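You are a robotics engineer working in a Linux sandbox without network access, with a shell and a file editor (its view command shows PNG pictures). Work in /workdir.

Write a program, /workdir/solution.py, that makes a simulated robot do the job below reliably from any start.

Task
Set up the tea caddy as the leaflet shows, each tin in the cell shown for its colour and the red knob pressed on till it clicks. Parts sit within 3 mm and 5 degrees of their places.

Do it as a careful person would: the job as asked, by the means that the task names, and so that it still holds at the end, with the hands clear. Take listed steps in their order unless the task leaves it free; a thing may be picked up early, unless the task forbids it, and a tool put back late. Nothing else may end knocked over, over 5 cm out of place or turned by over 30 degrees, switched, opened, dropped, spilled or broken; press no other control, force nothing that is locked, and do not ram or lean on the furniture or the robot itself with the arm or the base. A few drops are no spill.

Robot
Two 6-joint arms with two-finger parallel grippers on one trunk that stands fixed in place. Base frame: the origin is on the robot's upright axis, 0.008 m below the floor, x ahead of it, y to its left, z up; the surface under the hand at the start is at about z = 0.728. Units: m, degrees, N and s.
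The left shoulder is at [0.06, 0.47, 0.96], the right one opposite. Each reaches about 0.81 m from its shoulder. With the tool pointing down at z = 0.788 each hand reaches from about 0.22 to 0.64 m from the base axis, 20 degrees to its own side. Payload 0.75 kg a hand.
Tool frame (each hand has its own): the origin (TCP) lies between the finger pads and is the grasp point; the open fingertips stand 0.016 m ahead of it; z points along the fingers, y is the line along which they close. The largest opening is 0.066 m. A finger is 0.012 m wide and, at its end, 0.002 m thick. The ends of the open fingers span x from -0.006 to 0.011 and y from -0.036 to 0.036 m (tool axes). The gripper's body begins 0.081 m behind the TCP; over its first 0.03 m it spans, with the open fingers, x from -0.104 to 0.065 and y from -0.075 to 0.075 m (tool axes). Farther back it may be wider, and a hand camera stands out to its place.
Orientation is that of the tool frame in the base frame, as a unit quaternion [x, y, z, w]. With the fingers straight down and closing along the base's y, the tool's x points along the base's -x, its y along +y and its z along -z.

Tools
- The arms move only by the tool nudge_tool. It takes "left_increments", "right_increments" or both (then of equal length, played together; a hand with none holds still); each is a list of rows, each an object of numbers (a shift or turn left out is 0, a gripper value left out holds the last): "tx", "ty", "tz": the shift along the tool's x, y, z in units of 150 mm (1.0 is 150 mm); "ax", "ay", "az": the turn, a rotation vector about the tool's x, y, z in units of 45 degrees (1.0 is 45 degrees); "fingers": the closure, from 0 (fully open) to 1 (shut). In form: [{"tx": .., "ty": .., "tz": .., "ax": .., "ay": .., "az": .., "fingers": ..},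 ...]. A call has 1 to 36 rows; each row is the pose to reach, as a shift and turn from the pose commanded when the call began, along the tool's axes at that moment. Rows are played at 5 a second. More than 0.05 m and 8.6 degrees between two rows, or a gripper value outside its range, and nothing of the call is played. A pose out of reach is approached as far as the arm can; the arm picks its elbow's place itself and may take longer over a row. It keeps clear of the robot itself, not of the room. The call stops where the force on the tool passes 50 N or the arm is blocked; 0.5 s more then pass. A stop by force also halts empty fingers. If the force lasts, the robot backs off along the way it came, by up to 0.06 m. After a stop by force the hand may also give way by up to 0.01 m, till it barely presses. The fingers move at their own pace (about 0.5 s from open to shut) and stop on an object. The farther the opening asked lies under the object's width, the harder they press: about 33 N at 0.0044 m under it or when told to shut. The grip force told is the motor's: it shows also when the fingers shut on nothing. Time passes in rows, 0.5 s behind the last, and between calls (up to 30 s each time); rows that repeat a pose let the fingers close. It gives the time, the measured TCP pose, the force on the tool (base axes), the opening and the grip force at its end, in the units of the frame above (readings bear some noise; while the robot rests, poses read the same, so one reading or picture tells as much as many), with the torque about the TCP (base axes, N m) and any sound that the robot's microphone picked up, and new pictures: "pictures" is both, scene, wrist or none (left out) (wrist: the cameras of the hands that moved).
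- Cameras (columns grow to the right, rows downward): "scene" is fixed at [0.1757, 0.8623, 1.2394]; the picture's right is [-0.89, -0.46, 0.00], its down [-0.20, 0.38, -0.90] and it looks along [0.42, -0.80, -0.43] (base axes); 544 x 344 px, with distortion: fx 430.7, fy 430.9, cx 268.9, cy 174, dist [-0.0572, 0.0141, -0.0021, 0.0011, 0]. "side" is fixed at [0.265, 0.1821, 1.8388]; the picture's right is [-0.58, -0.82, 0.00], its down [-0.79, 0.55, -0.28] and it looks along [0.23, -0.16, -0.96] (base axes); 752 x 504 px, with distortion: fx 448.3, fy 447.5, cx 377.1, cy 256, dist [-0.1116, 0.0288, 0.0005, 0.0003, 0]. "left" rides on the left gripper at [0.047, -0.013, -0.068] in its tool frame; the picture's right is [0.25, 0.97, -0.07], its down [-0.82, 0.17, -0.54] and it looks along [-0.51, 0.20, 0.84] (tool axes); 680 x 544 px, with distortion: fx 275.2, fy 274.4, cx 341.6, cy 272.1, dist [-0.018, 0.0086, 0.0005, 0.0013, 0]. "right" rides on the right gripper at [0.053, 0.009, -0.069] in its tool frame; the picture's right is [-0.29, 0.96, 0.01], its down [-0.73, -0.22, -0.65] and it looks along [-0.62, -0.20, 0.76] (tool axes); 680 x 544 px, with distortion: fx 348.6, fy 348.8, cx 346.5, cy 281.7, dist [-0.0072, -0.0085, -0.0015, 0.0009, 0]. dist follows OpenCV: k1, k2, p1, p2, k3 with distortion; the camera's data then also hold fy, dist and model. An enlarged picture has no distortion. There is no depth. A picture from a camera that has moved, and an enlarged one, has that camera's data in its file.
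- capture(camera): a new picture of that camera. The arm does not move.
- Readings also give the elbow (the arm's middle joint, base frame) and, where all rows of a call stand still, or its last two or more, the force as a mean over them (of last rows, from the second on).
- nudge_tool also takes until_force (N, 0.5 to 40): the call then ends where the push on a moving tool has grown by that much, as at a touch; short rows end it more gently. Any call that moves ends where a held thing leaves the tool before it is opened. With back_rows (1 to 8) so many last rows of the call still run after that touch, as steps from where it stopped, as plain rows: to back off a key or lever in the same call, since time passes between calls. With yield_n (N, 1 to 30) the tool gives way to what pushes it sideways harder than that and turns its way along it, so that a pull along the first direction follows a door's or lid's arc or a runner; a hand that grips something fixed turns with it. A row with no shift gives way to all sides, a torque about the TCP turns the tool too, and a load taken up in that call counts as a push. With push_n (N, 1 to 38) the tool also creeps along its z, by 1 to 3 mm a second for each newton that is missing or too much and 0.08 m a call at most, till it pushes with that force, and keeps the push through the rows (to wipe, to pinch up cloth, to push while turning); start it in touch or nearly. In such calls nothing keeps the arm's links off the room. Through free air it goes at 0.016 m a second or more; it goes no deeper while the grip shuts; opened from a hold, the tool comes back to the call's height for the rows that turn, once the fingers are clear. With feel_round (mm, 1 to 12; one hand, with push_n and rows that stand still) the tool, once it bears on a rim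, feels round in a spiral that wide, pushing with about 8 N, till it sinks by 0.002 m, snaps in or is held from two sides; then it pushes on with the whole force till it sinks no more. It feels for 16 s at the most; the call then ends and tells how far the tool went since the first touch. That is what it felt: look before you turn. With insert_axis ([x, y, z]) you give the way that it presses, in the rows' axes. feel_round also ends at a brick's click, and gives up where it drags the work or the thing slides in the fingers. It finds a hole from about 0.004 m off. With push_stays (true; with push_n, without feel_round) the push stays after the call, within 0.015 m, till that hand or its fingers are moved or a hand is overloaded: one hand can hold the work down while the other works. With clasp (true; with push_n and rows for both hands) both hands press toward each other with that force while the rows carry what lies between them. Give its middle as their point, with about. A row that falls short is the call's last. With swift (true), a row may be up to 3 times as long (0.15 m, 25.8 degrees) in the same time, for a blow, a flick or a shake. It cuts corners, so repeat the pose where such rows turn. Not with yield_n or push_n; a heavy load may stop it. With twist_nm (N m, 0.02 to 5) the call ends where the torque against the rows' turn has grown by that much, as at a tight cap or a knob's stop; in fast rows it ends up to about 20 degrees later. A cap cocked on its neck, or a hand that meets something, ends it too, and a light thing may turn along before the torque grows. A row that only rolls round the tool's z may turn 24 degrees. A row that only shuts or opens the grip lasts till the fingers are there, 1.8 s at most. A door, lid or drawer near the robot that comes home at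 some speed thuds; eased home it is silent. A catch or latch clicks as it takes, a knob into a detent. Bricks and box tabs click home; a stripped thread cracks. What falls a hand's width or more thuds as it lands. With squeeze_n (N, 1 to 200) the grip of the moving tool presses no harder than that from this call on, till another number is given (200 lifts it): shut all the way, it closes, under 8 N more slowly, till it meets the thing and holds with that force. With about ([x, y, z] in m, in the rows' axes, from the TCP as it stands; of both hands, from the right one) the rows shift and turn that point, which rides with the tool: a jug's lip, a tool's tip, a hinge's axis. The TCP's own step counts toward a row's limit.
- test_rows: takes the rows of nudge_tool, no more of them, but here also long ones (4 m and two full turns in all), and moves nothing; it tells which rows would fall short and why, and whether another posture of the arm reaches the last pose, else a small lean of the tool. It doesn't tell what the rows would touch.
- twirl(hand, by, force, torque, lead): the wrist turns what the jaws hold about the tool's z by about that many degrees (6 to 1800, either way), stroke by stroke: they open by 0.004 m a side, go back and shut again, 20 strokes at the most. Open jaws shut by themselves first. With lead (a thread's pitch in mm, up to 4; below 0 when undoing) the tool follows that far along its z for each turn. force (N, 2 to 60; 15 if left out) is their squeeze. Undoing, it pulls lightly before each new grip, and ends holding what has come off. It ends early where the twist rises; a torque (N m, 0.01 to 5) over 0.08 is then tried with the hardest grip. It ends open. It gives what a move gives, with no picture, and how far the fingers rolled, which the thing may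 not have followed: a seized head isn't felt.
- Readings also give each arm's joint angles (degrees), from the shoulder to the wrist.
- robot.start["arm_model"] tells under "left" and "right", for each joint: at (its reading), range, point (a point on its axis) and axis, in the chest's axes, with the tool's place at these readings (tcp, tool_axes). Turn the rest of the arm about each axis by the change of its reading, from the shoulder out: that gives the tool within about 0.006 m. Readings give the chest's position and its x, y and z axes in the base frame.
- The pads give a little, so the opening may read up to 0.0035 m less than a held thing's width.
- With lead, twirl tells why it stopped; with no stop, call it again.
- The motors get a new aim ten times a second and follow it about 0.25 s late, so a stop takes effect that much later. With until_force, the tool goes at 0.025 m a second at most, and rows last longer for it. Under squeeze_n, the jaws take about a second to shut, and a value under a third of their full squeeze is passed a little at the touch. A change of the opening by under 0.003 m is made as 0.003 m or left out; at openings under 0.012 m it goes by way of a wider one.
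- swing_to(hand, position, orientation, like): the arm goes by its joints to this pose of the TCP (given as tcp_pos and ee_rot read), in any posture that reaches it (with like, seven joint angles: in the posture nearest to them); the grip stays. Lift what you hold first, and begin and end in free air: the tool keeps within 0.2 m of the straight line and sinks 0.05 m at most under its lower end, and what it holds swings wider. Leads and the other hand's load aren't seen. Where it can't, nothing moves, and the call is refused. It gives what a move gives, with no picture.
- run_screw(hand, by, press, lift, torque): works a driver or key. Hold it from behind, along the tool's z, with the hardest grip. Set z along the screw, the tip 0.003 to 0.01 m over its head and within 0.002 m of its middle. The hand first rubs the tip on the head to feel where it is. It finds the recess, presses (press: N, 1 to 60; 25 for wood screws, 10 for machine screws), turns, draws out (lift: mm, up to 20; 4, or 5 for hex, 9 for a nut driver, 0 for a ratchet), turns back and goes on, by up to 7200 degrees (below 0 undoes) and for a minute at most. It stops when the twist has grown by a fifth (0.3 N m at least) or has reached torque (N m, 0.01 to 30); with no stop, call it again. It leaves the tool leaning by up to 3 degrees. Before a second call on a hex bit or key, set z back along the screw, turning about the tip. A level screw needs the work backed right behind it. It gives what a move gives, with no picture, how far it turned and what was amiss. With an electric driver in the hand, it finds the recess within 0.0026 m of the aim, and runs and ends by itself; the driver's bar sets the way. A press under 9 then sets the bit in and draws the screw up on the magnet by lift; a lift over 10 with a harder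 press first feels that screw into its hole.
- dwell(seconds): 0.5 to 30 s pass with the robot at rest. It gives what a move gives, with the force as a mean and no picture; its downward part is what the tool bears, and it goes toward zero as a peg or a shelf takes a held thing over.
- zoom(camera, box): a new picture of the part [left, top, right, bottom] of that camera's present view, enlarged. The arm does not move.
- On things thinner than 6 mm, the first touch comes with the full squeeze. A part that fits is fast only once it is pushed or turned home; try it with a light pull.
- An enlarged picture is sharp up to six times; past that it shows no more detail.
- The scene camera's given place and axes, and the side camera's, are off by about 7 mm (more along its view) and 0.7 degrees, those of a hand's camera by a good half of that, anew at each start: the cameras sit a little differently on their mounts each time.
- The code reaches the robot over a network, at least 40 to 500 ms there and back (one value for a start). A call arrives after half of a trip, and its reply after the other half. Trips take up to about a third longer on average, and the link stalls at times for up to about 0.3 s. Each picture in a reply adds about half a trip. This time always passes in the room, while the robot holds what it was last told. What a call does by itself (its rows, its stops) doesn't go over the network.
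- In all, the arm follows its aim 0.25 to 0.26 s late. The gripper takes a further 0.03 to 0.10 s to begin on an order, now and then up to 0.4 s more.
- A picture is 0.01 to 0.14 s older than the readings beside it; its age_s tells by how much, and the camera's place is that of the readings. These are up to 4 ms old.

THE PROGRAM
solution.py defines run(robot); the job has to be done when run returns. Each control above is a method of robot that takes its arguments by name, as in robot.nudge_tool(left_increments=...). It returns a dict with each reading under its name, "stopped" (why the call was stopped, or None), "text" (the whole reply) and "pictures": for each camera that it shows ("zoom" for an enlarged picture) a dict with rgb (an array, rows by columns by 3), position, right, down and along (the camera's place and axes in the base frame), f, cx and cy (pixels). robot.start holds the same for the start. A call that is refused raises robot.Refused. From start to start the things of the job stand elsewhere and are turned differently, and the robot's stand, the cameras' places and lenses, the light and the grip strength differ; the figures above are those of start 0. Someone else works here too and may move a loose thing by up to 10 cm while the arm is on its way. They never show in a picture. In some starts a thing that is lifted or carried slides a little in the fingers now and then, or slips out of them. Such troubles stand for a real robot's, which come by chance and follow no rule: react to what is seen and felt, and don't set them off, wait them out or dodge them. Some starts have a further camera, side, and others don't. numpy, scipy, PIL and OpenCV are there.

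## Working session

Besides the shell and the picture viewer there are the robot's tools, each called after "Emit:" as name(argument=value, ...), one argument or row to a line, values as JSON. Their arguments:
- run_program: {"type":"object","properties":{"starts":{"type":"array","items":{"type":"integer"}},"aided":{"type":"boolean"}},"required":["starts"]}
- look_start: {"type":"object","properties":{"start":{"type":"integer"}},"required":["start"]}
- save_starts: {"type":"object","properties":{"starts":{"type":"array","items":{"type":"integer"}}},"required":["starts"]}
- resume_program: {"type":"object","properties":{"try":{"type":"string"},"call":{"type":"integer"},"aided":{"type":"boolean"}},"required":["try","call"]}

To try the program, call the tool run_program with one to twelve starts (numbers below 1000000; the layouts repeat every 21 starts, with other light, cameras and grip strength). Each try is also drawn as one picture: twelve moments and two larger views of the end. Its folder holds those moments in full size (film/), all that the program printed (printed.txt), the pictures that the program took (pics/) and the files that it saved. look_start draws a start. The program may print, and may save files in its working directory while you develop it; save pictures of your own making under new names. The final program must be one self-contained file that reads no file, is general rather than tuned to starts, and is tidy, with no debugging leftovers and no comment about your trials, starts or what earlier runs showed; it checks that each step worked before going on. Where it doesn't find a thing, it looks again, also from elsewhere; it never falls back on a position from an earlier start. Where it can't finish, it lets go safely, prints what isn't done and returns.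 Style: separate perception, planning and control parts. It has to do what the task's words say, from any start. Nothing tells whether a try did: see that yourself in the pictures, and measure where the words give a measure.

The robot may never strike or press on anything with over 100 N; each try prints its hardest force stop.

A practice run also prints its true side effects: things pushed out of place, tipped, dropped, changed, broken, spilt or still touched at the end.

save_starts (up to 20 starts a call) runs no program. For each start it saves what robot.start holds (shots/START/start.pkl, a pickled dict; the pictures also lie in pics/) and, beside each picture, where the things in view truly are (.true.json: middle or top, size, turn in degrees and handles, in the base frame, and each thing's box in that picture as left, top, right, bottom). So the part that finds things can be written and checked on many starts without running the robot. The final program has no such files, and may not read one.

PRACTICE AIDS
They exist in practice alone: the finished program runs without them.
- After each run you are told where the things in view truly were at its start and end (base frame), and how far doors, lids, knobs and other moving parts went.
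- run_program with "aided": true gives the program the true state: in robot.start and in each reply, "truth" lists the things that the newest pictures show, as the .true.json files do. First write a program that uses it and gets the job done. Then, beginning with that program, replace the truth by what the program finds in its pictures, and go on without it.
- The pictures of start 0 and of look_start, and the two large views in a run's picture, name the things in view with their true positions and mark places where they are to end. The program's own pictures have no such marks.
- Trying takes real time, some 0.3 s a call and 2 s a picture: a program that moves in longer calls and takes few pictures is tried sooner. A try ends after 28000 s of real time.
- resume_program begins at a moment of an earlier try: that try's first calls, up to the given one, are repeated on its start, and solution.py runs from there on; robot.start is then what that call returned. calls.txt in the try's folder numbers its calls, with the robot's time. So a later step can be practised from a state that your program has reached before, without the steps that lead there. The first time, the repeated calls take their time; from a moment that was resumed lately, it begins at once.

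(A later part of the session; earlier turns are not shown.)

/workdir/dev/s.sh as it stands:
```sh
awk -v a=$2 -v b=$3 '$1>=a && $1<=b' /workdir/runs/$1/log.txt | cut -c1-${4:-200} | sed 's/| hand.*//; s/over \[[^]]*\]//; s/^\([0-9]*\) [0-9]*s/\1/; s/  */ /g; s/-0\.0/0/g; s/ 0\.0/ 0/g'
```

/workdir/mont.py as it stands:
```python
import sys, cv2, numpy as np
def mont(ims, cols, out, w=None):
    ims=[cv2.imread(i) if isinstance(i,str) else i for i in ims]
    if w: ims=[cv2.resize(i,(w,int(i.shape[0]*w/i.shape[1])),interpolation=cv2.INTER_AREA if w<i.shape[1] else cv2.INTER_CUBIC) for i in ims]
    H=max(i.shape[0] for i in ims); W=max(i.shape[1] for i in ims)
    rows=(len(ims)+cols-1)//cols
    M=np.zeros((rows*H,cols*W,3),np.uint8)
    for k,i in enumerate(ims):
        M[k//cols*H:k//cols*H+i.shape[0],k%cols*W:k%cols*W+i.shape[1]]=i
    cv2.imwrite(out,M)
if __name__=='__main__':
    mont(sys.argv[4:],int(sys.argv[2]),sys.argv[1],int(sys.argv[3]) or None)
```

Emit:
run_program(
  starts=[18,10,7,4,16,11,2],
  aided=true,
)

```text
start 18: the program ran to its end; ended at 332 s after 206 calls; force stops 0; side effects: none; picture: runs/032_start18/film.png
truly, at the start (base frame, m): tea caddy middle [0.575, 0.031, 0.793], turned -91.0 degrees; short divider middle [0.505, 0.352, 0.744], turned -85.0 degrees; short divider middle [0.544, 0.356, 0.744], turned -85.0 degrees; short divider middle [0.584, 0.359, 0.744], turned -85.0 degrees; long divider middle [0.624, 0.357, 0.744], turned -86.0 degrees; tea menu card middle [0.664, 0.365, 0.78], turned -85.0 degrees; assam tea tin middle [0.682, -0.363, 0.757], turned -132.0 degrees; green tea tin middle [0.437, -0.389, 0.757], turned -142.0 degrees; chamomile tea tin middle [0.709, -0.188, 0.757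], turned -34.0 degrees; mint tea tin middle [0.634, -0.217, 0.757], turned -97.0 degrees; rooibos tea tin middle [0.51, -0.365, 0.757], turned -86.0 degrees; berry tea tin middle [0.496, -0.253, 0.757], turned -66.0 degrees; jasmine tea tin middle [0.335, -0.244, 0.757], turned -120.0 degrees; chai tea tin middle [0.611, -0.333, 0.757], turned -72.0 degrees; caddy handle middle [0.424, 0.015, 0.738], turned -173.0 degrees; handle knob middle [0.306, -0.024, 0.725], turned -73.0 degrees
truly, at the end (base frame, m): tea caddy middle [0.283, 0.02, 0.793], turned -90.0 degrees; short divider middle [0.465, 0.359, 0.744], turned -86.0 degrees; short divider middle [0.505, 0.362, 0.744], turned -86.0 degrees; short divider middle [0.544, 0.365, 0.744], turned -86.0 degrees; long divider middle [0.585, 0.363, 0.744], turned -86.0 degrees; tea menu card middle [0.353, 0.02, 0.802], turned -90.0 degrees; assam tea tin middle [0.682, -0.363, 0.757], turned -132.0 degrees; green tea tin middle [0.437, -0.389, 0.757], turned -142.0 degrees; chamomile tea tin middle [0.709, -0.188, 0.757], turned -34.0 degrees; mint tea tin middle [0.634, -0.217, 0.757], turned -97.0 degrees; rooibos tea tin middle [0.51, -0.365, 0.757], turned -86.0 degrees; berry tea tin middle [0.496, -0.253, 0.757], turned -66.0 degrees; jasmine tea tin middle [0.335, -0.244, 0.757], turned -120.0 degrees; chai tea tin middle [0.611, -0.333, 0.757], turned -72.0 degrees; caddy handle middle [0.424, 0.015, 0.738], turned -173.0 degrees; handle knob middle [0.293, -0.18, 0.725], turned -43.0 degrees
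109 TEST. travel<hover<fetch<slot_in| 118  card unseen. track<size_up<reach_for<pick<fet| 137  card unseen. take<pick<plan_plate<slot_in| 155  card unseen. take<pick<plan_plate<slot_in| DONE 202 JUDGE n=2 worst card 0.7

start 10: the program ran to its end; ended at 340 s after 198 calls; force stops 0; side effects: none; picture: runs/032_start10/film.png
truly, at the start (base frame, m): tea caddy middle [0.558, 0.011, 0.8], turned -119.0 degrees; short divider middle [0.395, 0.334, 0.752], turned -83.0 degrees; short divider middle [0.434, 0.339, 0.752], turned -83.0 degrees; short divider middle [0.472, 0.344, 0.752], turned -83.0 degrees; long divider middle [0.511, 0.349, 0.752], turned -83.0 degrees; tea menu card middle [0.55, 0.354, 0.787], turned -83.0 degrees; assam tea tin middle [0.67, -0.401, 0.765], turned -102.0 degrees; green tea tin middle [0.499, -0.416, 0.765], turned -111.0 degrees; chamomile tea tin middle [0.515, -0.206, 0.765], turned -66.0 degrees; mint tea tin middle [0.392, -0.436, 0.765], turned -91.0 degrees; rooibos tea tin middle [0.341, -0.201, 0.765], turned -129.0 degrees; berry tea tin middle [0.509, -0.309, 0.765], turned -57.0 degrees; jasmine tea tin middle [0.656, -0.235, 0.765], turned -112.0 degrees; chai tea tin middle [0.601, -0.322, 0.765], turned -68.0 degrees; caddy handle middle [0.412, 0.067, 0.746], turned 164.0 degrees; handle knob middle [0.423, -0.188, 0.733], turned -114.0 degrees
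truly, at the end (base frame, m): tea caddy middle [0.25, 0.024, 0.8], turned -90.0 degrees; short divider middle [0.4, 0.343, 0.752], turned -85.0 degrees; short divider middle [0.438, 0.347, 0.752], turned -85.0 degrees; short divider middle [0.477, 0.351, 0.752], turned -85.0 degrees; long divider middle [0.517, 0.353, 0.752], turned -85.0 degrees; tea menu card middle [0.489, 0.264, 0.726], turned -85.0 degrees; assam tea tin middle [0.67, -0.401, 0.765], turned -102.0 degrees; green tea tin middle [0.499, -0.416, 0.765], turned -111.0 degrees; chamomile tea tin middle [0.515, -0.206, 0.765], turned -66.0 degrees; mint tea tin middle [0.392, -0.436, 0.765], turned -91.0 degrees; rooibos tea tin middle [0.341, -0.201, 0.765], turned -129.0 degrees; berry tea tin middle [0.509, -0.309, 0.765], turned -57.0 degrees; jasmine tea tin middle [0.656, -0.235, 0.765], turned -112.0 degrees; chai tea tin middle [0.601, -0.322, 0.765], turned -68.0 degrees; caddy handle middle [0.389, 0.087, 0.743], turned -33.0 degrees; handle knob middle [0.423, -0.188, 0.733], turned -114.0 degrees
88 TEST. travel<hover<fetch<slot_in| 97  card unseen. track<size_up<reach_for<pick<pla| 116  card unseen. take<pick<plan_plate<slot_in| 134  card unseen. take<pick<plan_plate<slot_in| 149  card unseen. take<pick<plan_plate<slot_in| 164 re is no room for the caddy. work_place<bring_caddy<prepare| 171 re is no room for the caddy. work_place<bring_caddy<prepare| 178 re is no room for the caddy. work_place<bring_caddy<prepare| 185 re is no room for the caddy. work_place<bring_caddy<prepare| 192 re is no room for the caddy. work_place<bring_caddy<prepare| GAVE UP JUDGE n=1 worst caddy 0.0

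start 7: the program ran to its end; ended at 209 s after 121 calls; force stops 0; side effects: none; picture: runs/032_start7/film.png
truly, at the start (base frame, m): tea caddy middle [0.582, 0.062, 0.786], turned -76.0 degrees; short divider middle [0.405, 0.376, 0.741], turned -101.0 degrees; short divider middle [0.441, 0.369, 0.741], turned -101.0 degrees; short divider middle [0.477, 0.358, 0.741], turned -102.0 degrees; long divider middle [0.514, 0.354, 0.741], turned -101.0 degrees; tea menu card middle [0.55, 0.347, 0.774], turned -101.0 degrees; assam tea tin middle [0.546, -0.196, 0.752], turned -123.0 degrees; green tea tin middle [0.58, -0.391, 0.752], turned -59.0 degrees; chamomile tea tin middle [0.682, -0.277, 0.752], turned -85.0 degrees; mint tea tin middle [0.638, -0.408, 0.752], turned -60.0 degrees; rooibos tea tin middle [0.585, -0.303, 0.752], turned -97.0 degrees; berry tea tin middle [0.365, -0.263, 0.752], turned -41.0 degrees; jasmine tea tin middle [0.633, -0.198, 0.752], turned -125.0 degrees; chai tea tin middle [0.493, -0.287, 0.752], turned -93.0 degrees; caddy handle middle [0.405, 0.023, 0.735], turned 176.0 degrees; handle knob middle [0.428, -0.155, 0.723], turned -73.0 degrees
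truly, at the end (base frame, m): tea caddy middle [0.278, 0.018, 0.786], turned -90.0 degrees; short divider middle [0.405, 0.376, 0.741], turned -101.0 degrees; short divider middle [0.441, 0.369, 0.741], turned -101.0 degrees; short divider middle [0.477, 0.358, 0.741], turned -102.0 degrees; long divider middle [0.514, 0.354, 0.741], turned -101.0 degrees; tea menu card middle [0.343, 0.019, 0.794], turned 90.0 degrees; assam tea tin middle [0.546, -0.196, 0.752], turned -123.0 degrees; green tea tin middle [0.58, -0.391, 0.752], turned -59.0 degrees; chamomile tea tin middle [0.682, -0.277, 0.752], turned -85.0 degrees; mint tea tin middle [0.638, -0.408, 0.752], turned -60.0 degrees; rooibos tea tin middle [0.585, -0.303, 0.752], turned -97.0 degrees; berry tea tin middle [0.365, -0.263, 0.752], turned -41.0 degrees; jasmine tea tin middle [0.633, -0.198, 0.752], turned -125.0 degrees; chai tea tin middle [0.493, -0.287, 0.752], turned -93.0 degrees; caddy handle middle [0.405, 0.023, 0.735], turned 176.0 degrees; handle knob middle [0.428, -0.155, 0.723], turned -73.0 degrees
71 TEST. travel<hover<fetch<slot_in| DONE 117 JUDGE n=2 worst card 0.7

start 4: the program ran to its end; ended at 1116 s after 762 calls; force stops 0; side effects: none; picture: runs/032_start4/film.png
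truly, at the start (base frame, m): tea caddy middle [0.621, 0.12, 0.812], turned -84.0 degrees; short divider middle [0.428, 0.393, 0.761], turned -72.0 degrees; short divider middle [0.467, 0.406, 0.761], turned -72.0 degrees; short divider middle [0.507, 0.419, 0.761], turned -72.0 degrees; long divider middle [0.547, 0.432, 0.761], turned -72.0 degrees; tea menu card middle [0.587, 0.445, 0.799], turned -72.0 degrees; assam tea tin middle [0.576, -0.214, 0.774], turned -131.0 degrees; green tea tin middle [0.718, -0.124, 0.774], turned -73.0 degrees; chamomile tea tin middle [0.652, -0.342, 0.774], turned -43.0 degrees; mint tea tin middle [0.612, -0.104, 0.774], turned -100.0 degrees; rooibos tea tin middle [0.672, -0.252, 0.774], turned -87.0 degrees; berry tea tin middle [0.494, -0.327, 0.774], turned -74.0 degrees; jasmine tea tin middle [0.423, -0.168, 0.774], turned -101.0 degrees; chai tea tin middle [0.751, -0.238, 0.774], turned -110.0 degrees; caddy handle middle [0.478, 0.102, 0.755], turned -1.0 degrees; handle knob middle [0.366, 0.022, 0.741], turned -112.0 degrees
truly, at the end (base frame, m): tea caddy middle [0.299, 0.021, 0.812], turned -90.0 degrees; short divider middle [0.293, -0.047, 0.761], turned 180.0 degrees; short divider middle [0.293, 0.021, 0.761], turned 0.0 degrees; short divider middle [0.294, 0.09, 0.761], turned 180.0 degrees; long divider middle [0.293, 0.022, 0.761], turned 90.0 degrees; tea menu card middle [0.372, 0.02, 0.822], turned -90.0 degrees; assam tea tin middle [0.26, 0.122, 0.783], turned -101.0 degrees; green tea tin middle [0.259, 0.055, 0.783], turned -120.0 degrees; chamomile tea tin middle [0.261, -0.011, 0.783], turned 3.0 degrees; mint tea tin middle [0.26, -0.08, 0.783], turned 154.0 degrees; rooibos tea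 tin middle [0.326, 0.123, 0.783], turned -56.0 degrees; berry tea tin middle [0.326, 0.056, 0.783], turned -57.0 degrees; jasmine tea tin middle [0.328, -0.013, 0.783], turned -115.0 degrees; chai tea tin middle [0.325, -0.081, 0.783], turned 41.0 degrees; caddy handle middle [0.292, 0.017, 0.87], turned 0.0 degrees; handle knob middle [0.294, 0.188, 0.87], turned 0.0 degrees
DONE 758 JUDGE n=16 worst yellow tin 2.6 tinbelief 0.9

start 16: the program ran to its end; ended at 1545 s after 1185 calls; force stops 0; side effects: none; picture: runs/032_start16/film.png
truly, at the start (base frame, m): tea caddy middle [0.585, -0.062, 0.791], turned -90.0 degrees; short divider middle [0.463, 0.266, 0.745], turned -64.0 degrees; short divider middle [0.497, 0.283, 0.745], turned -64.0 degrees; short divider middle [0.531, 0.299, 0.745], turned -64.0 degrees; long divider middle [0.565, 0.316, 0.745], turned -64.0 degrees; tea menu card middle [0.599, 0.332, 0.779], turned -64.0 degrees; assam tea tin middle [0.646, -0.398, 0.757], turned -117.0 degrees; green tea tin middle [0.582, -0.486, 0.757], turned -105.0 degrees; chamomile tea tin middle [0.587, -0.285, 0.757], turned -49.0 degrees; mint tea tin middle [0.49, -0.381, 0.757], turned -105.0 degrees; rooibos tea tin middle [0.709, -0.152, 0.757], turned -83.0 degrees; berry tea tin middle [0.412, -0.367, 0.757], turned -34.0 degrees; jasmine tea tin middle [0.33, -0.331, 0.757], turned -134.0 degrees; chai tea tin middle [0.387, -0.436, 0.757], turned -53.0 degrees; caddy handle middle [0.439, -0.052, 0.739], turned 1.0 degrees; handle knob middle [0.445, -0.286, 0.727], turned -79.0 degrees
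truly, at the end (base frame, m): tea caddy middle [0.294, 0.024, 0.791], turned -90.0 degrees; short divider middle [0.289, -0.037, 0.745], turned 0.0 degrees; short divider middle [0.289, 0.024, 0.745], turned 0.0 degrees; short divider middle [0.288, 0.086, 0.745], turned -180.0 degrees; long divider middle [0.289, 0.024, 0.745], turned 90.0 degrees; tea menu card middle [0.359, 0.024, 0.799], turned -90.0 degrees; assam tea tin middle [0.646, -0.398, 0.757], turned -117.0 degrees; green tea tin middle [0.582, -0.486, 0.757], turned -105.0 degrees; chamomile tea tin middle [0.567, -0.296, 0.757], turned -49.0 degrees; mint tea tin middle [0.49, -0.381, 0.757], turned -105.0 degrees; rooibos tea tin middle [0.788, -0.108, 0.757], turned -86.0 degrees; berry tea tin middle [0.412, -0.367, 0.757], turned -34.0 degrees; jasmine tea tin middle [0.33, -0.331, 0.757], turned -134.0 degrees; chai tea tin middle [0.387, -0.436, 0.757], turned -53.0 degrees; caddy handle middle [0.439, -0.052, 0.739], turned 1.0 degrees; handle knob middle [0.445, -0.286, 0.727], turned -79.0 degrees
275  orange tin unseen. track<size_up<reach_for<pick<fet| 376 no grip for the orange tin. plan_small<lower_tin<stand_in| 473 no grip for the orange tin. plan_small<lower_tin<stand_in| 567 no grip for the orange tin. plan_small<lower_tin<stand_in| 671 no grip for the orange tin. plan_small<lower_tin<stand_in| 776 no grip for the orange tin. plan_small<lower_tin<stand_in| 876 no grip for the orange tin. plan_small<lower_tin<stand_in| 979 no grip for the orange tin. plan_small<lower_tin<stand_in| 1083 no grip for the orange tin. plan_small<lower_tin<stand_in| 1179 no grip for the orange tin. plan_small<lower_tin<stand_in| GAVE UP JUDGE n=6 worst card 1.3

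start 11: the program ran to its end; ended at 1018 s after 673 calls; force stops 0; side effects: none; picture: runs/032_start11/film.png
truly, at the start (base frame, m): tea caddy middle [0.617, 0.07, 0.802], turned -84.0 degrees; short divider middle [0.451, 0.394, 0.751], turned -63.0 degrees; short divider middle [0.488, 0.413, 0.751], turned -63.0 degrees; short divider middle [0.526, 0.433, 0.751], turned -63.0 degrees; long divider middle [0.564, 0.452, 0.751], turned -63.0 degrees; tea menu card middle [0.601, 0.472, 0.788], turned -63.0 degrees; assam tea tin middle [0.447, -0.298, 0.764], turned -131.0 degrees; green tea tin middle [0.653, -0.339, 0.764], turned -111.0 degrees; chamomile tea tin middle [0.753, -0.227, 0.764], turned -58.0 degrees; mint tea tin middle [0.379, -0.19, 0.764], turned -98.0 degrees; rooibos tea tin middle [0.585, -0.221, 0.764], turned -52.0 degrees; berry tea tin middle [0.693, -0.133, 0.764], turned -88.0 degrees; jasmine tea tin middle [0.662, -0.246, 0.764], turned -100.0 degrees; chai tea tin middle [0.544, -0.128, 0.764], turned -79.0 degrees; caddy handle middle [0.43, 0.054, 0.744], turned -159.0 degrees; handle knob middle [0.464, -0.196, 0.73], turned -116.0 degrees
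truly, at the end (base frame, m): tea caddy middle [0.278, 0.018, 0.802], turned -91.0 degrees; short divider middle [0.271, -0.051, 0.751], turned 179.0 degrees; short divider middle [0.272, 0.018, 0.751], turned -1.0 degrees; short divider middle [0.273, 0.087, 0.751], turned 179.0 degrees; long divider middle [0.272, 0.017, 0.751], turned 89.0 degrees; tea menu card middle [0.35, 0.016, 0.812], turned -91.0 degrees; assam tea tin middle [0.24, 0.121, 0.772], turned -86.0 degrees; green tea tin middle [0.239, 0.052, 0.772], turned 11.0 degrees; chamomile tea tin middle [0.552, -0.27, 0.764], turned -31.0 degrees; mint tea tin middle [0.334, -0.226, 0.764], turned -98.0 degrees; rooibos tea tin middle [0.307, 0.121, 0.772], turned -37.0 degrees; berry tea tin middle [0.306, 0.052, 0.772], turned -88.0 degrees; jasmine tea tin middle [0.306, -0.016, 0.772], turned -71.0 degrees; chai tea tin middle [0.305, -0.085, 0.772], turned 76.0 degrees; caddy handle middle [0.43, 0.054, 0.744], turned -159.0 degrees; handle knob middle [0.464, -0.196, 0.73], turned -116.0 degrees
600 something is in the right hand's way. settle<park<plan_small<lower_tin| 607 something is in the right hand's way. settle<park<plan_small<lower_tin| 613 something is in the right hand's way. settle<park<prepare| 619 something is in the right hand's way. settle<park<prepare| 625 something is in the right hand's way. settle<park<prepare| 631 something is in the right hand's way. settle<park<prepare| 637 something is in the right hand's way. settle<park<prepare| 643 something is in the right hand's way. settle<park<prepare| 649 something is in the right hand's way. settle<park<prepare| 655 something is in the right hand's way. settle<park<prepare| GAVE UP JUDGE n=12 worst card 2.1 tinbelief 1.7

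start 2: the program ran to its end; ended at 1045 s after 718 calls; force stops 0; side effects: none; picture: runs/032_start2/film.png
truly, at the start (base frame, m): tea caddy middle [0.6, 0.033, 0.803], turned -107.0 degrees; short divider middle [0.471, 0.421, 0.753], turned -105.0 degrees; short divider middle [0.511, 0.411, 0.753], turned -105.0 degrees; short divider middle [0.55, 0.4, 0.753], turned -105.0 degrees; long divider middle [0.589, 0.389, 0.753], turned -105.0 degrees; tea menu card middle [0.628, 0.378, 0.789], turned -105.0 degrees; assam tea tin middle [0.53, -0.171, 0.766], turned -107.0 degrees; green tea tin middle [0.571, -0.383, 0.766], turned -109.0 degrees; chamomile tea tin middle [0.439, -0.347, 0.766], turned -49.0 degrees; mint tea tin middle [0.726, -0.233, 0.766], turned -131.0 degrees; rooibos tea tin middle [0.747, -0.349, 0.766], turned -117.0 degrees; berry tea tin middle [0.631, -0.163, 0.766], turned -63.0 degrees; jasmine tea tin middle [0.437, -0.26, 0.766], turned -119.0 degrees; chai tea tin middle [0.557, -0.261, 0.766], turned -82.0 degrees; caddy handle middle [0.446, 0.045, 0.747], turned 176.0 degrees; handle knob middle [0.414, -0.19, 0.733], turned -103.0 degrees
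truly, at the end (base frame, m): tea caddy middle [0.298, 0.024, 0.802], turned -91.0 degrees; short divider middle [0.291, -0.042, 0.753], turned -1.0 degrees; short divider middle [0.292, 0.024, 0.753], turned 179.0 degrees; short divider middle [0.293, 0.09, 0.753], turned 179.0 degrees; long divider middle [0.292, 0.024, 0.753], turned 89.0 degrees; tea menu card middle [0.369, 0.022, 0.812], turned -90.0 degrees; assam tea tin middle [0.26, 0.123, 0.774], turned -86.0 degrees; green tea tin middle [0.259, 0.058, 0.774], turned -79.0 degrees; chamomile tea tin middle [0.259, -0.008, 0.774], turned -19.0 degrees; mint tea tin middle [0.257, -0.075, 0.774], turned 124.0 degrees; rooibos tea tin middle [0.326, 0.123, 0.774], turned -87.0 degrees; berry tea tin middle [0.326, 0.057, 0.774], turned -68.0 degrees; jasmine tea tin middle [0.325, -0.009, 0.774], turned -119.0 degrees; chai tea tin middle [0.324, -0.075, 0.774], turned 158.0 degrees; caddy handle middle [0.291, 0.02, 0.859], turned 179.0 degrees; handle knob middle [0.293, 0.186, 0.859], turned 179.0 degrees
65 DROP play<follow<move_by<withdraw<fet| 395  red tin unseen. track<size_up<reach_for<pick<fet| DONE 714 JUDGE n=16 worst knob 2.1 tinbelief 0.9
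```

```bash
cd /workdir && bash dev/s.sh 032_start18 108 190 | grep -v 'settle\|WATCH\|travel\|REVIEW\|RECOVER' | cut -c1-150 | head -70; echo; bash dev/s.sh 032_start7 70 105 | grep -v 'settle\|WATCH\|travel\|REVIEW\|RECOVER' | cut -c1-150 | head -30
```

```text
108 !! ['heard: thud'] [0.5711, 0.2342, 0.93] [0.3302, -0.3358, 1.06]
108 . grip l 2 [578.1 230.9 928.1] w 16.2 F [8.8 -3.3 0.4]
109 . grip l 2 [576.7 231.4 928.2] w 0 F [-2.5 2.0 -2.1]
116 gone [] of 2
116 found card [587.9 400.5 745.3] [35.9 24.3 -84.8]
116 SLOT_IN card
118 fit size_up | card 13 0.37 [1.1 -0.1 0 0.1 0.1 0] 
118 fit size_up | card 13 0.37 [1.6 1.0 -0.9 0.5 0.1 0.1] 
118 PRINT 118 Trouble: the card isn't where it was expected. track<size_up<reach_for<pick<fet
125 gone [] of 1
125 found card [569.8 398.4 825.0] [101.7 -93.1 48.4]
125 SLOT_IN card
127 fit size_up | card 47 0.58 [1.0 0.7 1.1 -2.1 0.7 -0.6] 
127 fit size_up | card 49 0.62 [1.8 1.6 2.1 -2.1 1.2 -0.9] 
130 fit reach_for | card 44 0.46 [-0.9 0.1 -0.1 -0.2 -0.1 0] 
130 fit reach_for | card 47 0.58 [-1.7 0.6 -0.3 -0.2 -0.5 0.7] 
134 TAKE left card
135 . grip l 2 [561.0 363.8 853.8] w 34.3 F [1.0 -0.9 1.7]
135 LET_GO left
136 . grip l 2 [560.7 363.6 852.7] w 42.2 F [0.9 -1.2 -0.8]
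137 PRINT 137 Trouble: the card isn't where it was expected. take<pick<plan_plate<slot_in
138 . move_by l 7 [560.3 363.1 898.5] w 42.2 F [3.4 -1.5 -3.2]
145 gone [] of 1
145 found card [572.2 397.7 823.7] [100.9 -96.2 46.4]
145 SLOT_IN card
147 fit size_up | card 54 0.55 [0.1 0.6 -0.2 -1.5 0 -0.5] 
147 fit size_up | card 52 0.56 [-3.8 -6.1 -6.6 -3.5 1.2 -2.7] 
150 fit reach_for | card 49 0.47 [-1.0 0.1 -0.1 -0.1 -0.1 -0.1] 
150 fit reach_for | card 46 0.43 [-1.8 0.1 -0.3 -0.3 -0.5 0] 
152 TAKE left card
153 . grip l 2 [563.6 359.1 850.7] w 35.6 F [0.3 0 0.4]
153 LET_GO left
154 . grip l 2 [563.6 359.1 850.7] w 43.6 F [-0.7 1.1 -0.4]
155 PRINT 155 Trouble: the card isn't where it was expected. take<pick<plan_plate<slot_in
156 . move_by l 7 [563.3 360.8 893.0] w 43.6 F [2.3 0.1 -2.6]
164 gone [] of 1
164 found card [573.8 401.1 747.7] [33.9 -34.5 84.3]
164 SLOT_IN card
166 fit size_up | card 18 0.36 [0 0.4 0 -0.1 0 -0.1] 
166 fit size_up | card 18 0.41 [0 2.3 0.1 0.7 0 -0.3] 
170 fit reach_for | card 14 0.29 [-0.1 0 0 0 0 0] 
170 fit reach_for | card 7 0.17 [-0.3 -0.2 0.1 0.5 0.1 -1.4] 
170 TAKE left card
171 . grip l 2 [570.6 324.5 832.5] w 4.0 F [-5.4 3.1 2.7]
172 . move_by l 6 [569.9 324.8 868.6] w 4.0 F [-0.4 0.9 -2.8]
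178 fit track_held | caddy 235 0.84 [0.3 0.1 0 0 0 0] | card 127 0.57 [0.5 -0.7 0.8 -0.4 -0.5 0.4] 
178 fit track_held | caddy 232 0.85 [0.3 0.1 0.2 0 0 0] | card 126 0.54 [0.3 -0.7 0.8 -0.4 -0.6 0.5] 
182 fit track_held | caddy 253 0.87 [-0.2 0.2 0 0 0 0] | card 169 0.75 [0 0.3 0.4 0.2 0 0] 
189 . feed l 2 [359.9 16.2 882.8] w 4.0 F [-0.3 1.9 2.4]
190 . feed l 3 [360.0 17.7 877.6] w 4.0 F [0.7 -0.6 1.6]

70 !! ['heard: thud'] [0.505, 0.2098, 0.9128] [0.2353, -0.1156, 0.8754]
70 . grip l 2 [507.3 209.4 912.3] w 15.6 F [-4.4 1.8 0.2]
71 . grip l 2 [507.6 209.8 912.3] w 0 F [-4.4 2.2 -0.2]
78 gone [] of 3
78 found card [502.6 164.4 710.7] [0 -0.4 82.4]
78 SLOT_IN card
81 fit size_up | card 50 0.67 [0 0.5 -0.1 0.1 0 -0.2] 
81 fit size_up | card 35 0.55 [0.2 0.4 0.5 0 -0.1 -0.3] 
83 fit reach_for | card 51 0.68 [0.0 0.1 0 0 0 0] 
83 fit reach_for | card 52 0.68 [0.1 0.1 0 0 0 -0.1] 
86 TAKE left card
87 . grip l 2 [502.4 168.1 817.0] w 3.5 F [-0.1 0 -0.1]
88 . move_by l 7 [502.5 167.2 855.7] w 3.5 F [1.4 -0.2 -2.3]
93 fit track_held | caddy 229 0.93 [0.0 0.2 0 0 0 0] | card 115 0.52 [-0.1 -0.3 2.5 -0.3 0 0.5] 
93 fit track_held | caddy 230 0.92 [0.1 0.3 -0.1 0 0 0] | card 116 0.54 [-0.1 -0.3 2.6 -0.2 0 0.5] 
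97 fit track_held | caddy 220 0.53 [-0.7 0.5 0 0 0 -0.1] | card 151 0.54 [-0.6 0.2 -0.1 0.1 -0.1 0] 
97 fit track_held | caddy 221 0.52 [-0.8 0.6 0.2 0 0 -0.2] | card 149 0.54 [-0.5 0.3 -0.1 0.1 -0.2 0] 
100 . feed l 2 [344.5 15.8 868.0] w 3.5 F [-0.1 -0.8 0.4]
101 . feed l 3 [344.5 15.5 865.1] w 3.5 F [-0.3 -2.6 1.0]
102 . feed l 2 [344.1 16.8 861.2] w 3.5 F [1.6 -2.2 -0.3]
103 . feed l 2 [344.2 15.9 858.9] w 3.5 F [-2.9 4.6 -2.1]
104 . feed l 2 [344.6 15.5 855.3] w 3.5 F [0.5 -0.5 0.9]
105 . feed l 3 [344.7 15.2 849.9] w 3.5 F [-0.5 -1.0 1.4]
```

```bash
cd /workdir && bash dev/s.sh 032_start10 86 165 | grep -v 'settle [0-9]\|WATCH\|travel\|REVIEW\|RECOVER' | cut -c1-130 | head -90
```

```text
87 !! ['heard: thud'] [0.5087, 0.2103, 0.931] [0.3397, -0.3267, 1.0629]
87 . grip l 2 [503.9 213.1 930.3] w 16.0 F [-4.3 1.1 -1.1]
88 . grip l 2 [504.1 213.2 931.9] w 0 F [-3.7 1.9 -0.7]
95 gone ['rod'] of 3
95 found card [478.5 252.0 754.6] [-6.8 143.1 -107.3]
95 found rod [411.3 -91.6 736.4] [-64.6 70.2 66.5]
95 SLOT_IN card
97 fit size_up | card 18 0.13 [-2.5 -7.3 -0.2 0 0.1 -0.2] 
97 fit size_up | card 22 0.16 [-2.2 -12.7 2.3 -0.1 0.7 -0.3] 
97 PRINT 97 Trouble: the card isn't where it was expected. track<size_up<reach_for<pick<pla
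104 gone ['card'] of 4
104 found card [535.9 202.7 724.7] [54.7 -54.4 -78.7]
104 SLOT_IN card
106 fit size_up | card 70 0.89 [0.1 0.9 -0.2 -0.1 0.1 0.6] 
107 . settle l 10 [442.5 167.9 769.2] w 58.9 F [-2.1 2.0 1.4]
108 . settle l 2 [443.4 167.5 769.2] w 58.9 F [1.9 -1.9 -1.6]
109 . settle l 2 [443.9 167.6 768.9] w 58.9 F [0.7 -1.0 -1.2]
110 . settle l 2 [443.7 167.5 768.9] w 58.9 F [2.4 -1.3 -1.3]
111 . settle l 2 [448.9 163.0 775.9] w 58.9 F [-0.2 0.4 -1.9]
112 . settle l 3 [446.1 165.9 771.6] w 58.9 F [-1.0 0.2 1.2]
113 fit reach_for | card 61 0.90 [-0.1 -0.6 0 0 0 0.1] 
113 TAKE left card
114 . grip l 2 [445.3 166.2 769.6] w 0 F [-0.3 1.1 1.8]
114 LET_GO left
115 . grip l 2 [444.2 167.3 769.4] w 7.9 F [-2.1 2.1 2.8]
116 PRINT 116 Trouble: the card isn't where it was expected. take<pick<plan_plate<slot_in
117 . move_by l 8 [445.3 167.2 822.1] w 7.9 F [0.2 0 -2.6]
124 gone ['card'] of 4
124 found card [453.4 219.7 727.4] [71.0 68.7 67.4]
124 SLOT_IN card
126 fit size_up | card 69 0.90 [0.4 0 0.4 0 0 -0.2] 
127 . settle l 2 [555.2 176.0 787.0] w 59.0 F [6.8 -3.5 -1.9]
128 . settle l 9 [556.8 177.5 740.8] w 59.0 F [-3.8 1.2 1.3]
129 . settle l 2 [557.0 177.6 739.6] w 59.0 F [2.5 -1.5 2.9]
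130 fit reach_for | card 58 0.80 [-0.2 -0.1 0 0 0 -0.1] 
131 . settle l 2 [555.9 177.6 739.9] w 59.0 F [7.4 -3.8 -1.0]
131 TAKE left card
132 . grip l 2 [553.7 177.7 739.9] w 0 F [2.9 -1.1 -0.6]
132 LET_GO left
133 . grip l 2 [554.2 177.3 739.6] w 7.9 F [6.3 -3.8 -1.3]
134 PRINT 134 Trouble: the card isn't where it was expected. take<pick<plan_plate<slot_in
135 . move_by l 8 [554.6 175.9 788.1] w 7.9 F [5.2 -2.9 -0.6]
142 gone ['card'] of 4
142 found card [417.4 248.6 726.5] [69.6 70.2 70.1]
142 SLOT_IN card
144 fit size_up | card 58 0.88 [-1.2 0.8 0.4 0 0 0] 
145 . settle l 10 [427.4 209.8 739.6] w 58.9 F [0.1 -1.3 1.0]
146 fit reach_for | card 51 0.80 [0.0 -0.1 0 0 0 -0.1] 
146 TAKE left card
147 . grip l 2 [430.0 211.7 738.8] w 17.8 F [2.0 -1.2 0.6]
147 LET_GO left
148 . grip l 2 [429.4 213.2 739.2] w 26.1 F [-1.1 0.6 1.4]
149 PRINT 149 Trouble: the card isn't where it was expected. take<pick<plan_plate<slot_in
150 . move_by l 8 [429.4 212.6 788.6] w 25.9 F [-1.0 0.1 -2.5]
157 gone ['caddy', 'card', 'rod'] of 4
157 found card [426.5 259.9 724.1] [64.5 73.4 72.1]
157 found rod [326.2 -62.7 739.0] [-52.7 76.0 54.7]
164 gone [] of 3
164 found caddy [238.5 21.3 723.9] [-0.1 0 -89.6]
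164 PRINT 164 Trouble: there is no room for the caddy. work_place<bring_caddy<prepare
```

```bash
cd /workdir && bash dev/s.sh 032_start11 555 608 | grep -v 'WATCH\|REVIEW\|RECOVER' | cut -c1-130 | head -70; grep 'JUDGE\|SEATED' runs/032_start4/log.txt | grep tin | cut -d' ' -f1,3- | cut -c1-90
```

```text
555 fit track_held | caddy 367 0.75 [0.5 -0.4 0 0 0 -0.2] | green tin 64 0.53 [1.7 -1.5 -0.5 -1.2 -0.6 0] 
556 . lower_tin l 2 [239.4 54.2 815.9] w 49.0 F [0.6 -1.1 8.9]
557 . lower_tin l 2 [239.0 54.9 816.5] w 49.0 F [1.7 -4.1 -2.3]
558 . lower_tin l 2 [239.4 54.9 817.2] w 49.0 F [-0.2 -0.2 -3.2]
559 . lower_tin l 2 [240.6 54.2 817.5] w 49.0 F [-2.2 4.3 -0.4]
559 LET_GO left caddy
560 . grip l 2 [240.5 54.0 817.5] w 58.0 F [-1.4 1.7 -0.3]
562 . move_by l 7 [240.7 54.2 864.3] w 58.0 F [0.0 0.3 -2.6]
565 fit leave_seated | caddy 594 0.83 [0.3 -0.4 0.1 0 0 0] | green tin 101 0.71 [2.0 1.0 -0.1 0.2 0.1 0] 
565 SEATED green tin [2.0 1.0 -0.1 0.2 0.1 0]
566 . move_by l 4 [242.0 53.4 880.3] w 58.0 F [0.5 -1.2 -0.4]
567 . travel l 2 [241.6 52.8 880.3] w 58.0 F [-1.3 2.7 0.5]
568 fit size_up | green tin 54 0.72 [-0.6 -0.7 0.9 0 -0.1 0] 
568 settle 0 [-0.3 -0.6 -0.2] [0.3 -0.1 0]
569 . settle l 12 [243.7 55.9 813.2] w 58.0 F [0.1 0.3 0.7]
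570 . settle l 2 [242.0 52.6 814.3] w 58.0 F [-1.1 3.0 -0.4]
570 settle 2 [0.0 -0.7 -0.4] [-0.1 0 0.1]
571 fit reach_for | green tin 52 0.80 [0.0 0.1 -0.1 0 0 0] 
571 settle 0 [-0.2 -0.7 0.7] [-0.2 0 0.1]
571 TAKE left green tin
572 . grip l 2 [241.8 52.1 815.3] w 49.0 F [-0.7 1.1 7.0]
573 . travel r 2 [203.5 -105.5 940.3] w 66.0 F [0.3 0.5 -1.7]
574 . settle l 3 [241.0 54.7 819.1] w 49.0 F [0.8 -3.4 -2.1]
575 . settle l 2 [240.6 56.0 819.1] w 49.0 F [0.6 -1.7 -3.3]
576 . settle l 2 [242.1 53.6 822.4] w 49.0 F [-0.6 -1.3 -2.9]
576 settle 3 [0.1 -0.3 0.7] [0.3 0.2 0]
579 fit track_held | caddy 424 0.82 [0.0 -1.2 0 0 0 0] | green tin 63 0.63 [0.7 -0.1 -0.2 0 -0.2 0] 
580 . lower_tin l 3 [240.0 53.8 816.8] w 49.0 F [0.4 -0.2 8.2]
580 LET_GO left caddy
581 . grip l 2 [240.1 53.4 815.7] w 58.0 F [0.3 -0.8 1.6]
583 . move_by l 7 [239.5 54.2 863.1] w 58.0 F [1.1 0 -2.4]
586 fit leave_seated | caddy 563 0.79 [-0.3 0.7 0 0 0 0.1] | green tin 104 0.70 [0.9 -0.6 0.2 0 0.1 0] 
586 fit leave_seated | caddy 574 0.82 [0.1 0.8 0.3 -0.1 0 0] | green tin 97 0.76 [2.5 -1.3 0.8 -1.1 -1.1 0] 
586 SEATED green tin [0.9 -0.6 0.2 0 0.1 0]
587 CHECKPOINT 13
587 STAND_IN yellow tin
587 PARK
588 . travel r 36 [748.4 -224.1 843.1] w 66.0 F [0.1 -0.3 1.4]
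589 fit size_up | yellow tin 56 0.68 [-1.8 1.2 1.6 0 -0.1 0] 
589 fit size_up | yellow tin 59 0.70 [-1.9 1.5 3.1 0.1 -0.1 0] 
590 . settle r 3 [747.4 -214.7 843.1] w 66.0 F [-2.6 -0.2 0.6]
590 settle 1 [-0.4 1.3 -1.0] [0.2 0 0.1]
591 . settle r 9 [747.5 -215.7 798.1] w 66.0 F [-5.4 -3.1 1.4]
591 settle 1 [-0.2 0.3 -1.0] [0 -0.1 0]
592 fit reach_for | yellow tin 62 0.78 [-0.2 0 0 0 0 0] 
592 settle 0 [-0.5 0.3 -0.6] [0.0 -0.1 0.1]
592 TAKE right yellow tin
593 . grip r 2 [747.7 -215.4 798.4] w 49.5 F [-5.6 -2.1 1.7]
594 . move_by r 7 [746.0 -215.1 828.2] w 49.1 F [1.1 0.1 -4.1]
596 . travel r 57 [549.9 -267.1 841.9] w 49.1 F [3.4 0.8 -4.1]
597 fit track_held | yellow tin 5 0.10 [-5.2 -0.6 -0.8 -0.4 4.2 0.1] 
598 . settle r 8 [559.0 -263.4 821.0] w 49.1 F [-1.4 -2.0 14.6]
599 . settle r 5 [559.3 -263.7 821.0] w 49.1 F [-0.3 0 17.3]
600 . ease r 4 [560.4 -264.3 820.8] w 49.1 F [0.8 0.3 0.4]
600 PRINT 600 Trouble: something is in the right hand's way. settle<park<plan_small<lower_tin
601 . move_by l 3 [239.5 53.5 879.0] w 58.0 F [-0.3 0.6 -2.2]
602 . move_by r 4 [561.1 -264.3 839.7] w 49.1 F [3.9 0.8 -3.5]
602 STAND_IN yellow tin
602 PARK
603 . travel r 2 [552.3 -267.6 843.5] w 49.1 F [3.5 0 -3.8]
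604 fit track_held | yellow tin 5 09 [-4.6 -0.4 -0.3 -0.2 2.5 0] 
605 . settle r 8 [556.9 -265.9 820.9] w 49.1 F [-1.5 -1.6 13.4]
606 . settle r 4 [557.4 -265.6 820.8] w 49.1 F [-0.9 -0.5 16.2]
607 . ease r 4 [557.4 -265.5 820.5] w 49.1 F [0.4 -0.6 0.8]
607 PRINT 607 Trouble: something is in the right hand's way. settle<park<plan_small<lower_tin
608 . move_by r 4 [557.2 -265.8 841.3] w 49.1 F [2.8 0.6 -3.0]
608 PARK
344 SEATED orange tin [-0.9 0.6 -0.0 -0.1 0.3 -0.0]
374 SEATED purple tin [-1.0 0.8 -0.1 -0.2 0.2 0.0]
403 SEATED white tin [0.3 -0.9 0.3 -0.1 0.1 -0.0]
433 SEATED black tin [1.5 0.1 -0.6 -0.1 -0.2 0.0]
464 SEATED red tin [-1.5 -0.5 0.1 0.3 0.1 -0.0]
520 SEATED green tin [-1.0 -0.0 -0.2 -0.2 0.1 -0.0]
548 SEATED yellow tin [1.0 -1.0 0.0 -0.1 0.1 -0.0]
577 SEATED teal tin [1.0 -1.7 0.7 -0.0 -0.0 0.0]
600 SEATED teal tin [0.6 1.0 0.4 -0.1 -0.0 0.0]
758 JUDGE red tin true [1.8 0.1 -0.8] belief [2.0 -0.5 0.2]
758 JUDGE orange tin true [0.3 -2.0 -0.8] belief [0.8 -1.5 0.1]
758 JUDGE yellow tin true [-1.4 2.2 -0.8] belief [-0.9 1.6 0.3]
758 JUDGE green tin true [0.7 -0.4 -0.8] belief [0.6 -0.7 0.3]
758 JUDGE teal tin true [-0.5 1.7 -0.8] belief [-0.5 1.3 0.2]
758 JUDGE purple tin true [-0.8 -1.5 -0.8] belief [-0.2 -0.9 0.2]
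758 JUDGE white tin true [0.1 1.1 -0.8] belief [0.5 1.1 0.2]
758 JUDGE black tin true [-0.0 -1.4 -0.8] belief [-0.4 -1.1 -0.2]
```

```bash
cd /workdir && ls runs/032_start11/film; python3 mont.py v/a.jpg 3 520 runs/032_start11/fit_0592.jpg runs/032_start11/fit_0597.jpg runs/032_start11/film/10_*; cat src/d_kinematics.py
```

```text
00_0s.png
01_36s.png
02_88s.png
03_129s.png
04_185s.png
05_263s.png
06_334s.png
07_469s.png
08_645s.png
09_799s.png
10_935s.png
11_1018s.png


# =============================================================================
# The arms as the program knows them
# =============================================================================

UPPER_ARM, FOREARM, HAND, CRANK = 0.30585, 0.3, 0.1997, 0.196
REACH = 0.596
MOVING_JOINTS = [0, 1, 3, 4, 5, 6]


class Chain:
    """One arm's kinematics, with the errors of its readings and the mount of its camera."""

    def __init__(self, name, start):
        model = start["arm_model"][name]
        self.name, self.side = name, 1 if name == "left" else -1
        self.shoulder = np.add(start["chest position"], model["point"][1])
        self.signs = np.where([1, 0, 0, 1, 0, 1], np.sign(model["axis"][0][2]), 1)
        self.limits = np.array(model["range"])[MOVING_JOINTS] * DEG
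        self.limits[4, 0] = 12 * DEG   # a straight wrist would make the forearm spin
        self.offsets, self.sag = np.zeros(6), np.zeros(6)
        self.mount = inverse(self.forward(self.read(start))) @ camera_pose(start["pictures"][name])
        self.palm = palm_shape(self.mount[:3, 3])

    def frames(self, q):
        """The poses of upper arm, forearm and tool."""
        waist = turn(Z * q[0])
        upper = pose(waist @ turn(Y * (q[1] + CRANK)), self.shoulder)
        fore = pose(waist @ turn(Y * (q[1] + q[2])), apply(upper, Z * UPPER_ARM))
        R = fore[:3, :3] @ turn(Z * q[3]) @ turn(Y * q[4]) @ turn(Z * q[5])
        return upper, fore, pose(R, apply(fore, Z * FOREARM) + HAND * R[:, 2])

    def forward(self, q):
        return self.frames(q)[2]

    def jacobian(self, q, point=(0, 0, 0)):
        """Shift of a point of the tool, and the tool's turn, per turn of each joint."""
        upper, fore, tool = self.frames(q)
        axes = np.array([Z, upper[:3, 1], fore[:3, 1], fore[:3, 2], fore[:3, :3] @ turn(Z * q[3]) @ Y, tool[:3, 2]])
        pivots = np.array([self.shoulder] * 2 + [fore[:3, 3]] * 2 + [apply(fore, Z * FOREARM)] * 2)
        return np.vstack([np.cross(axes, apply(tool, point) - pivots).T, axes.T])

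    def wrist(self, T):
        return T[:3, 3] - HAND * T[:3, 2] - self.shoulder

    def solve(self, T):
        w = self.wrist(T)
        bend = np.arccos(np.clip((w @ w - UPPER_ARM ** 2 - FOREARM ** 2) / (2 * UPPER_ARM * FOREARM), -1, 1))
        lean = np.arctan2(norm(w[:2]), w[2]) - np.arctan2(FOREARM * np.sin(bend), UPPER_ARM + FOREARM * np.cos(bend))
        waist = np.arctan2(w[1], w[0])
        M = (turn(Z * waist) @ turn(Y * (lean + bend))).T @ T[:3, :3]
        return np.array([waist, lean - CRANK, bend + CRANK, np.arctan2(M[1, 2], M[0, 2]),
                         np.arccos(np.clip(M[2, 2], -1, 1)), np.arctan2(M[2, 1], -M[2, 0])])

    def read(self, reply):
        """The joint readings, sharpened by the finer reading of the tool's pose."""
        q = np.array(reply[self.name + "_joint angles"])[MOVING_JOINTS] * self.signs * DEG
        T = self.forward(q)
        gap = np.r_[reply[self.name + "_tcp_pos"] - T[:3, 3],
                    rotvec(Rotation.from_quat(reply[self.name + "_ee_rot"]).as_matrix() @ T[:3, :3].T)]
        J, weights = self.jacobian(q), np.repeat([200.0, 1.0], 3)
        return q + np.linalg.solve(J.T * weights @ J + np.eye(6), J.T @ (weights * gap))

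    def levers(self, q):
        """The lever of the hand's weight about each joint."""
        return -self.jacobian(q, (-0.01, 0, -0.1))[2]

    def error(self, q):
        return self.offsets + self.sag * self.levers(q)

    def readings_for(self, T):
        """The joint readings at which the tool truly stands at T."""
        q = self.solve(T)
        return q - self.error(q - self.offsets)

    def strain(self, T):
        """0 for an easy posture, 1 where the arm's range ends."""
        reach = norm(self.wrist(T))
        if reach > REACH:
            return 1 + (reach - REACH) / 0.03
        q = self.solve(T) - self.offsets
        room = np.minimum(q - self.limits[:, 0], self.limits[:, 1] - q).min()
        return max(0, 1 + (reach - REACH) / 0.03, 1 - (room - 3 * DEG) / (12 * DEG), 1 + (0.2 - reach) / 0.04)


class Limb:
    """The bodies of an arm at one moment. trim is what a picture has added to the tool's pose."""

    def __init__(self, chain, q, width):
        self.chain, self.q, self.width, self.trim = chain, q, width, pose()
        self.tool = Body("hand", chain.palm, "grey", pose())
        self.camera = Frame(chain.mount, self.tool)
        self.fingers = [Body("finger", shape, "grey", pose(), parent=self.tool) for shape in FINGERS]
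        self.links = [Body("arm", shape, "grey", pose()) for shape in LINKS]
        self.bodies = [self.tool, *self.fingers, *self.links]
        self.outer = [self.tool, *self.fingers, self.links[1]]
        self.place()

    def place(self):
        self.links[0].local, self.links[1].local, tool = self.chain.frames(self.q + self.chain.error(self.q))
        self.tool.local, self.camera.local = tool @ self.trim, self.chain.mount
        for finger, side in zip(self.fingers, (-1, 1)):
            finger.local = shift(side * self.width / 2 * Y)
```

View /workdir/v/a.jpg

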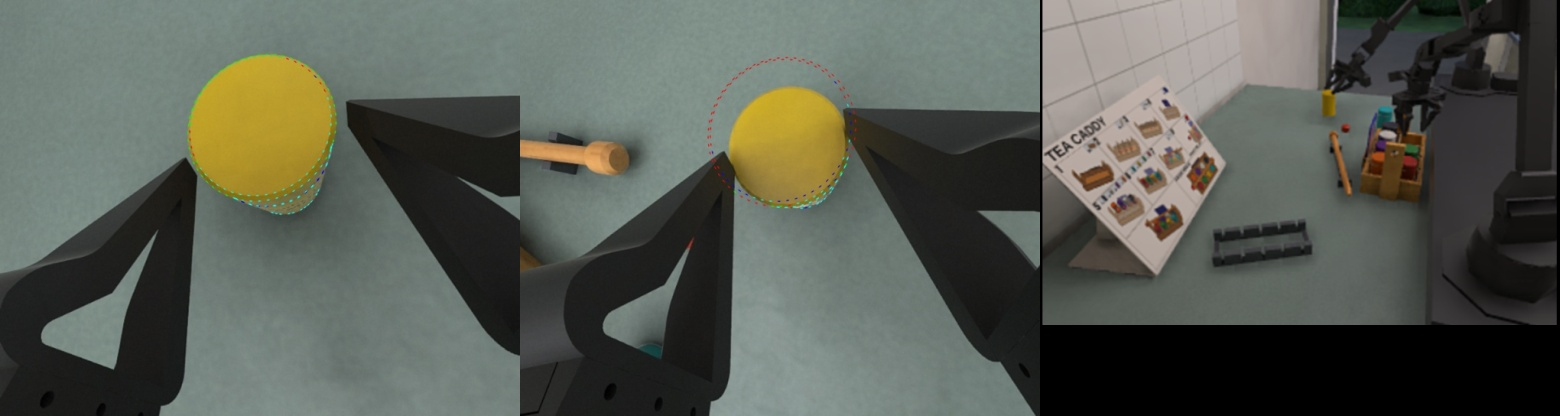

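```bash
cd /workdir && python3 - <<'E'
import cv2,numpy as np,glob
a=cv2.imread('runs/032_start7/fit_0081.jpg'); b=cv2.imread('runs/032_start7/fit_0093.jpg')[:,-680:]; c=cv2.imread('runs/032_start18/fit_0166.jpg')
cv2.imwrite('v/a.jpg',np.hstack([a,b,c])[:420])
E
ls shots/0 shots/0/pics; python3 mont.py v/b.jpg 3 560 shots/{0,3,7,10,13,18}/pics/*side.png; grep -n "CHROMA = " -A8 src/*.py
```

```text
shots/0:
pics
start.pkl

shots/0/pics:
000_left.json
000_left.png
000_left.true.json
000_right.json
000_right.png
000_right.true.json
000_scene.json
000_scene.png
000_scene.true.json
000_side.json
000_side.png
000_side.true.json
src/b_shapes.py:8:CHROMA = {
src/b_shapes.py-9-    "table": (-0.10, 0.02), "grey": (0.0, 0.0), "oak": (0.40, 0.62), "birch": (0.16, 0.32), "blue": (0.0, -1.30),
src/b_shapes.py-10-    "red": (1.25, 0.15), "orange": (0.72, 0.95), "yellow": (0.17, 1.45), "green": (-0.75, 0.80),
src/b_shapes.py-11-    "teal": (-1.05, -0.05), "purple": (0.62, -1.0), "white": (0.02, 0.03), "black": (0.0, -0.05),
src/b_shapes.py-12-}
src/b_shapes.py-13-DARK_COLOURS = ("grey", "black")
src/b_shapes.py-14-TIN_COLOURS = ("red", "orange", "yellow", "green", "teal", "purple", "white", "black")
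src/b_shapes.py-15-
src/b_shapes.py-16-Traceback (most recent call last):
  File "<stdin>", line 3, in <module>
    return _nx.concatenate(arrs, 1, dtype=dtype, casting=casting)
           ~~~~~~~~~~~~~~~^^^^^^^^^^^^^^^^^^^^^^^^^^^^^^^^^^^^^^^
ValueError: all the input array dimensions except for the concatenation axis must match exactly, but along dimension 0, the array at index 0 has size 544 and the array at index 1 has size 545
```

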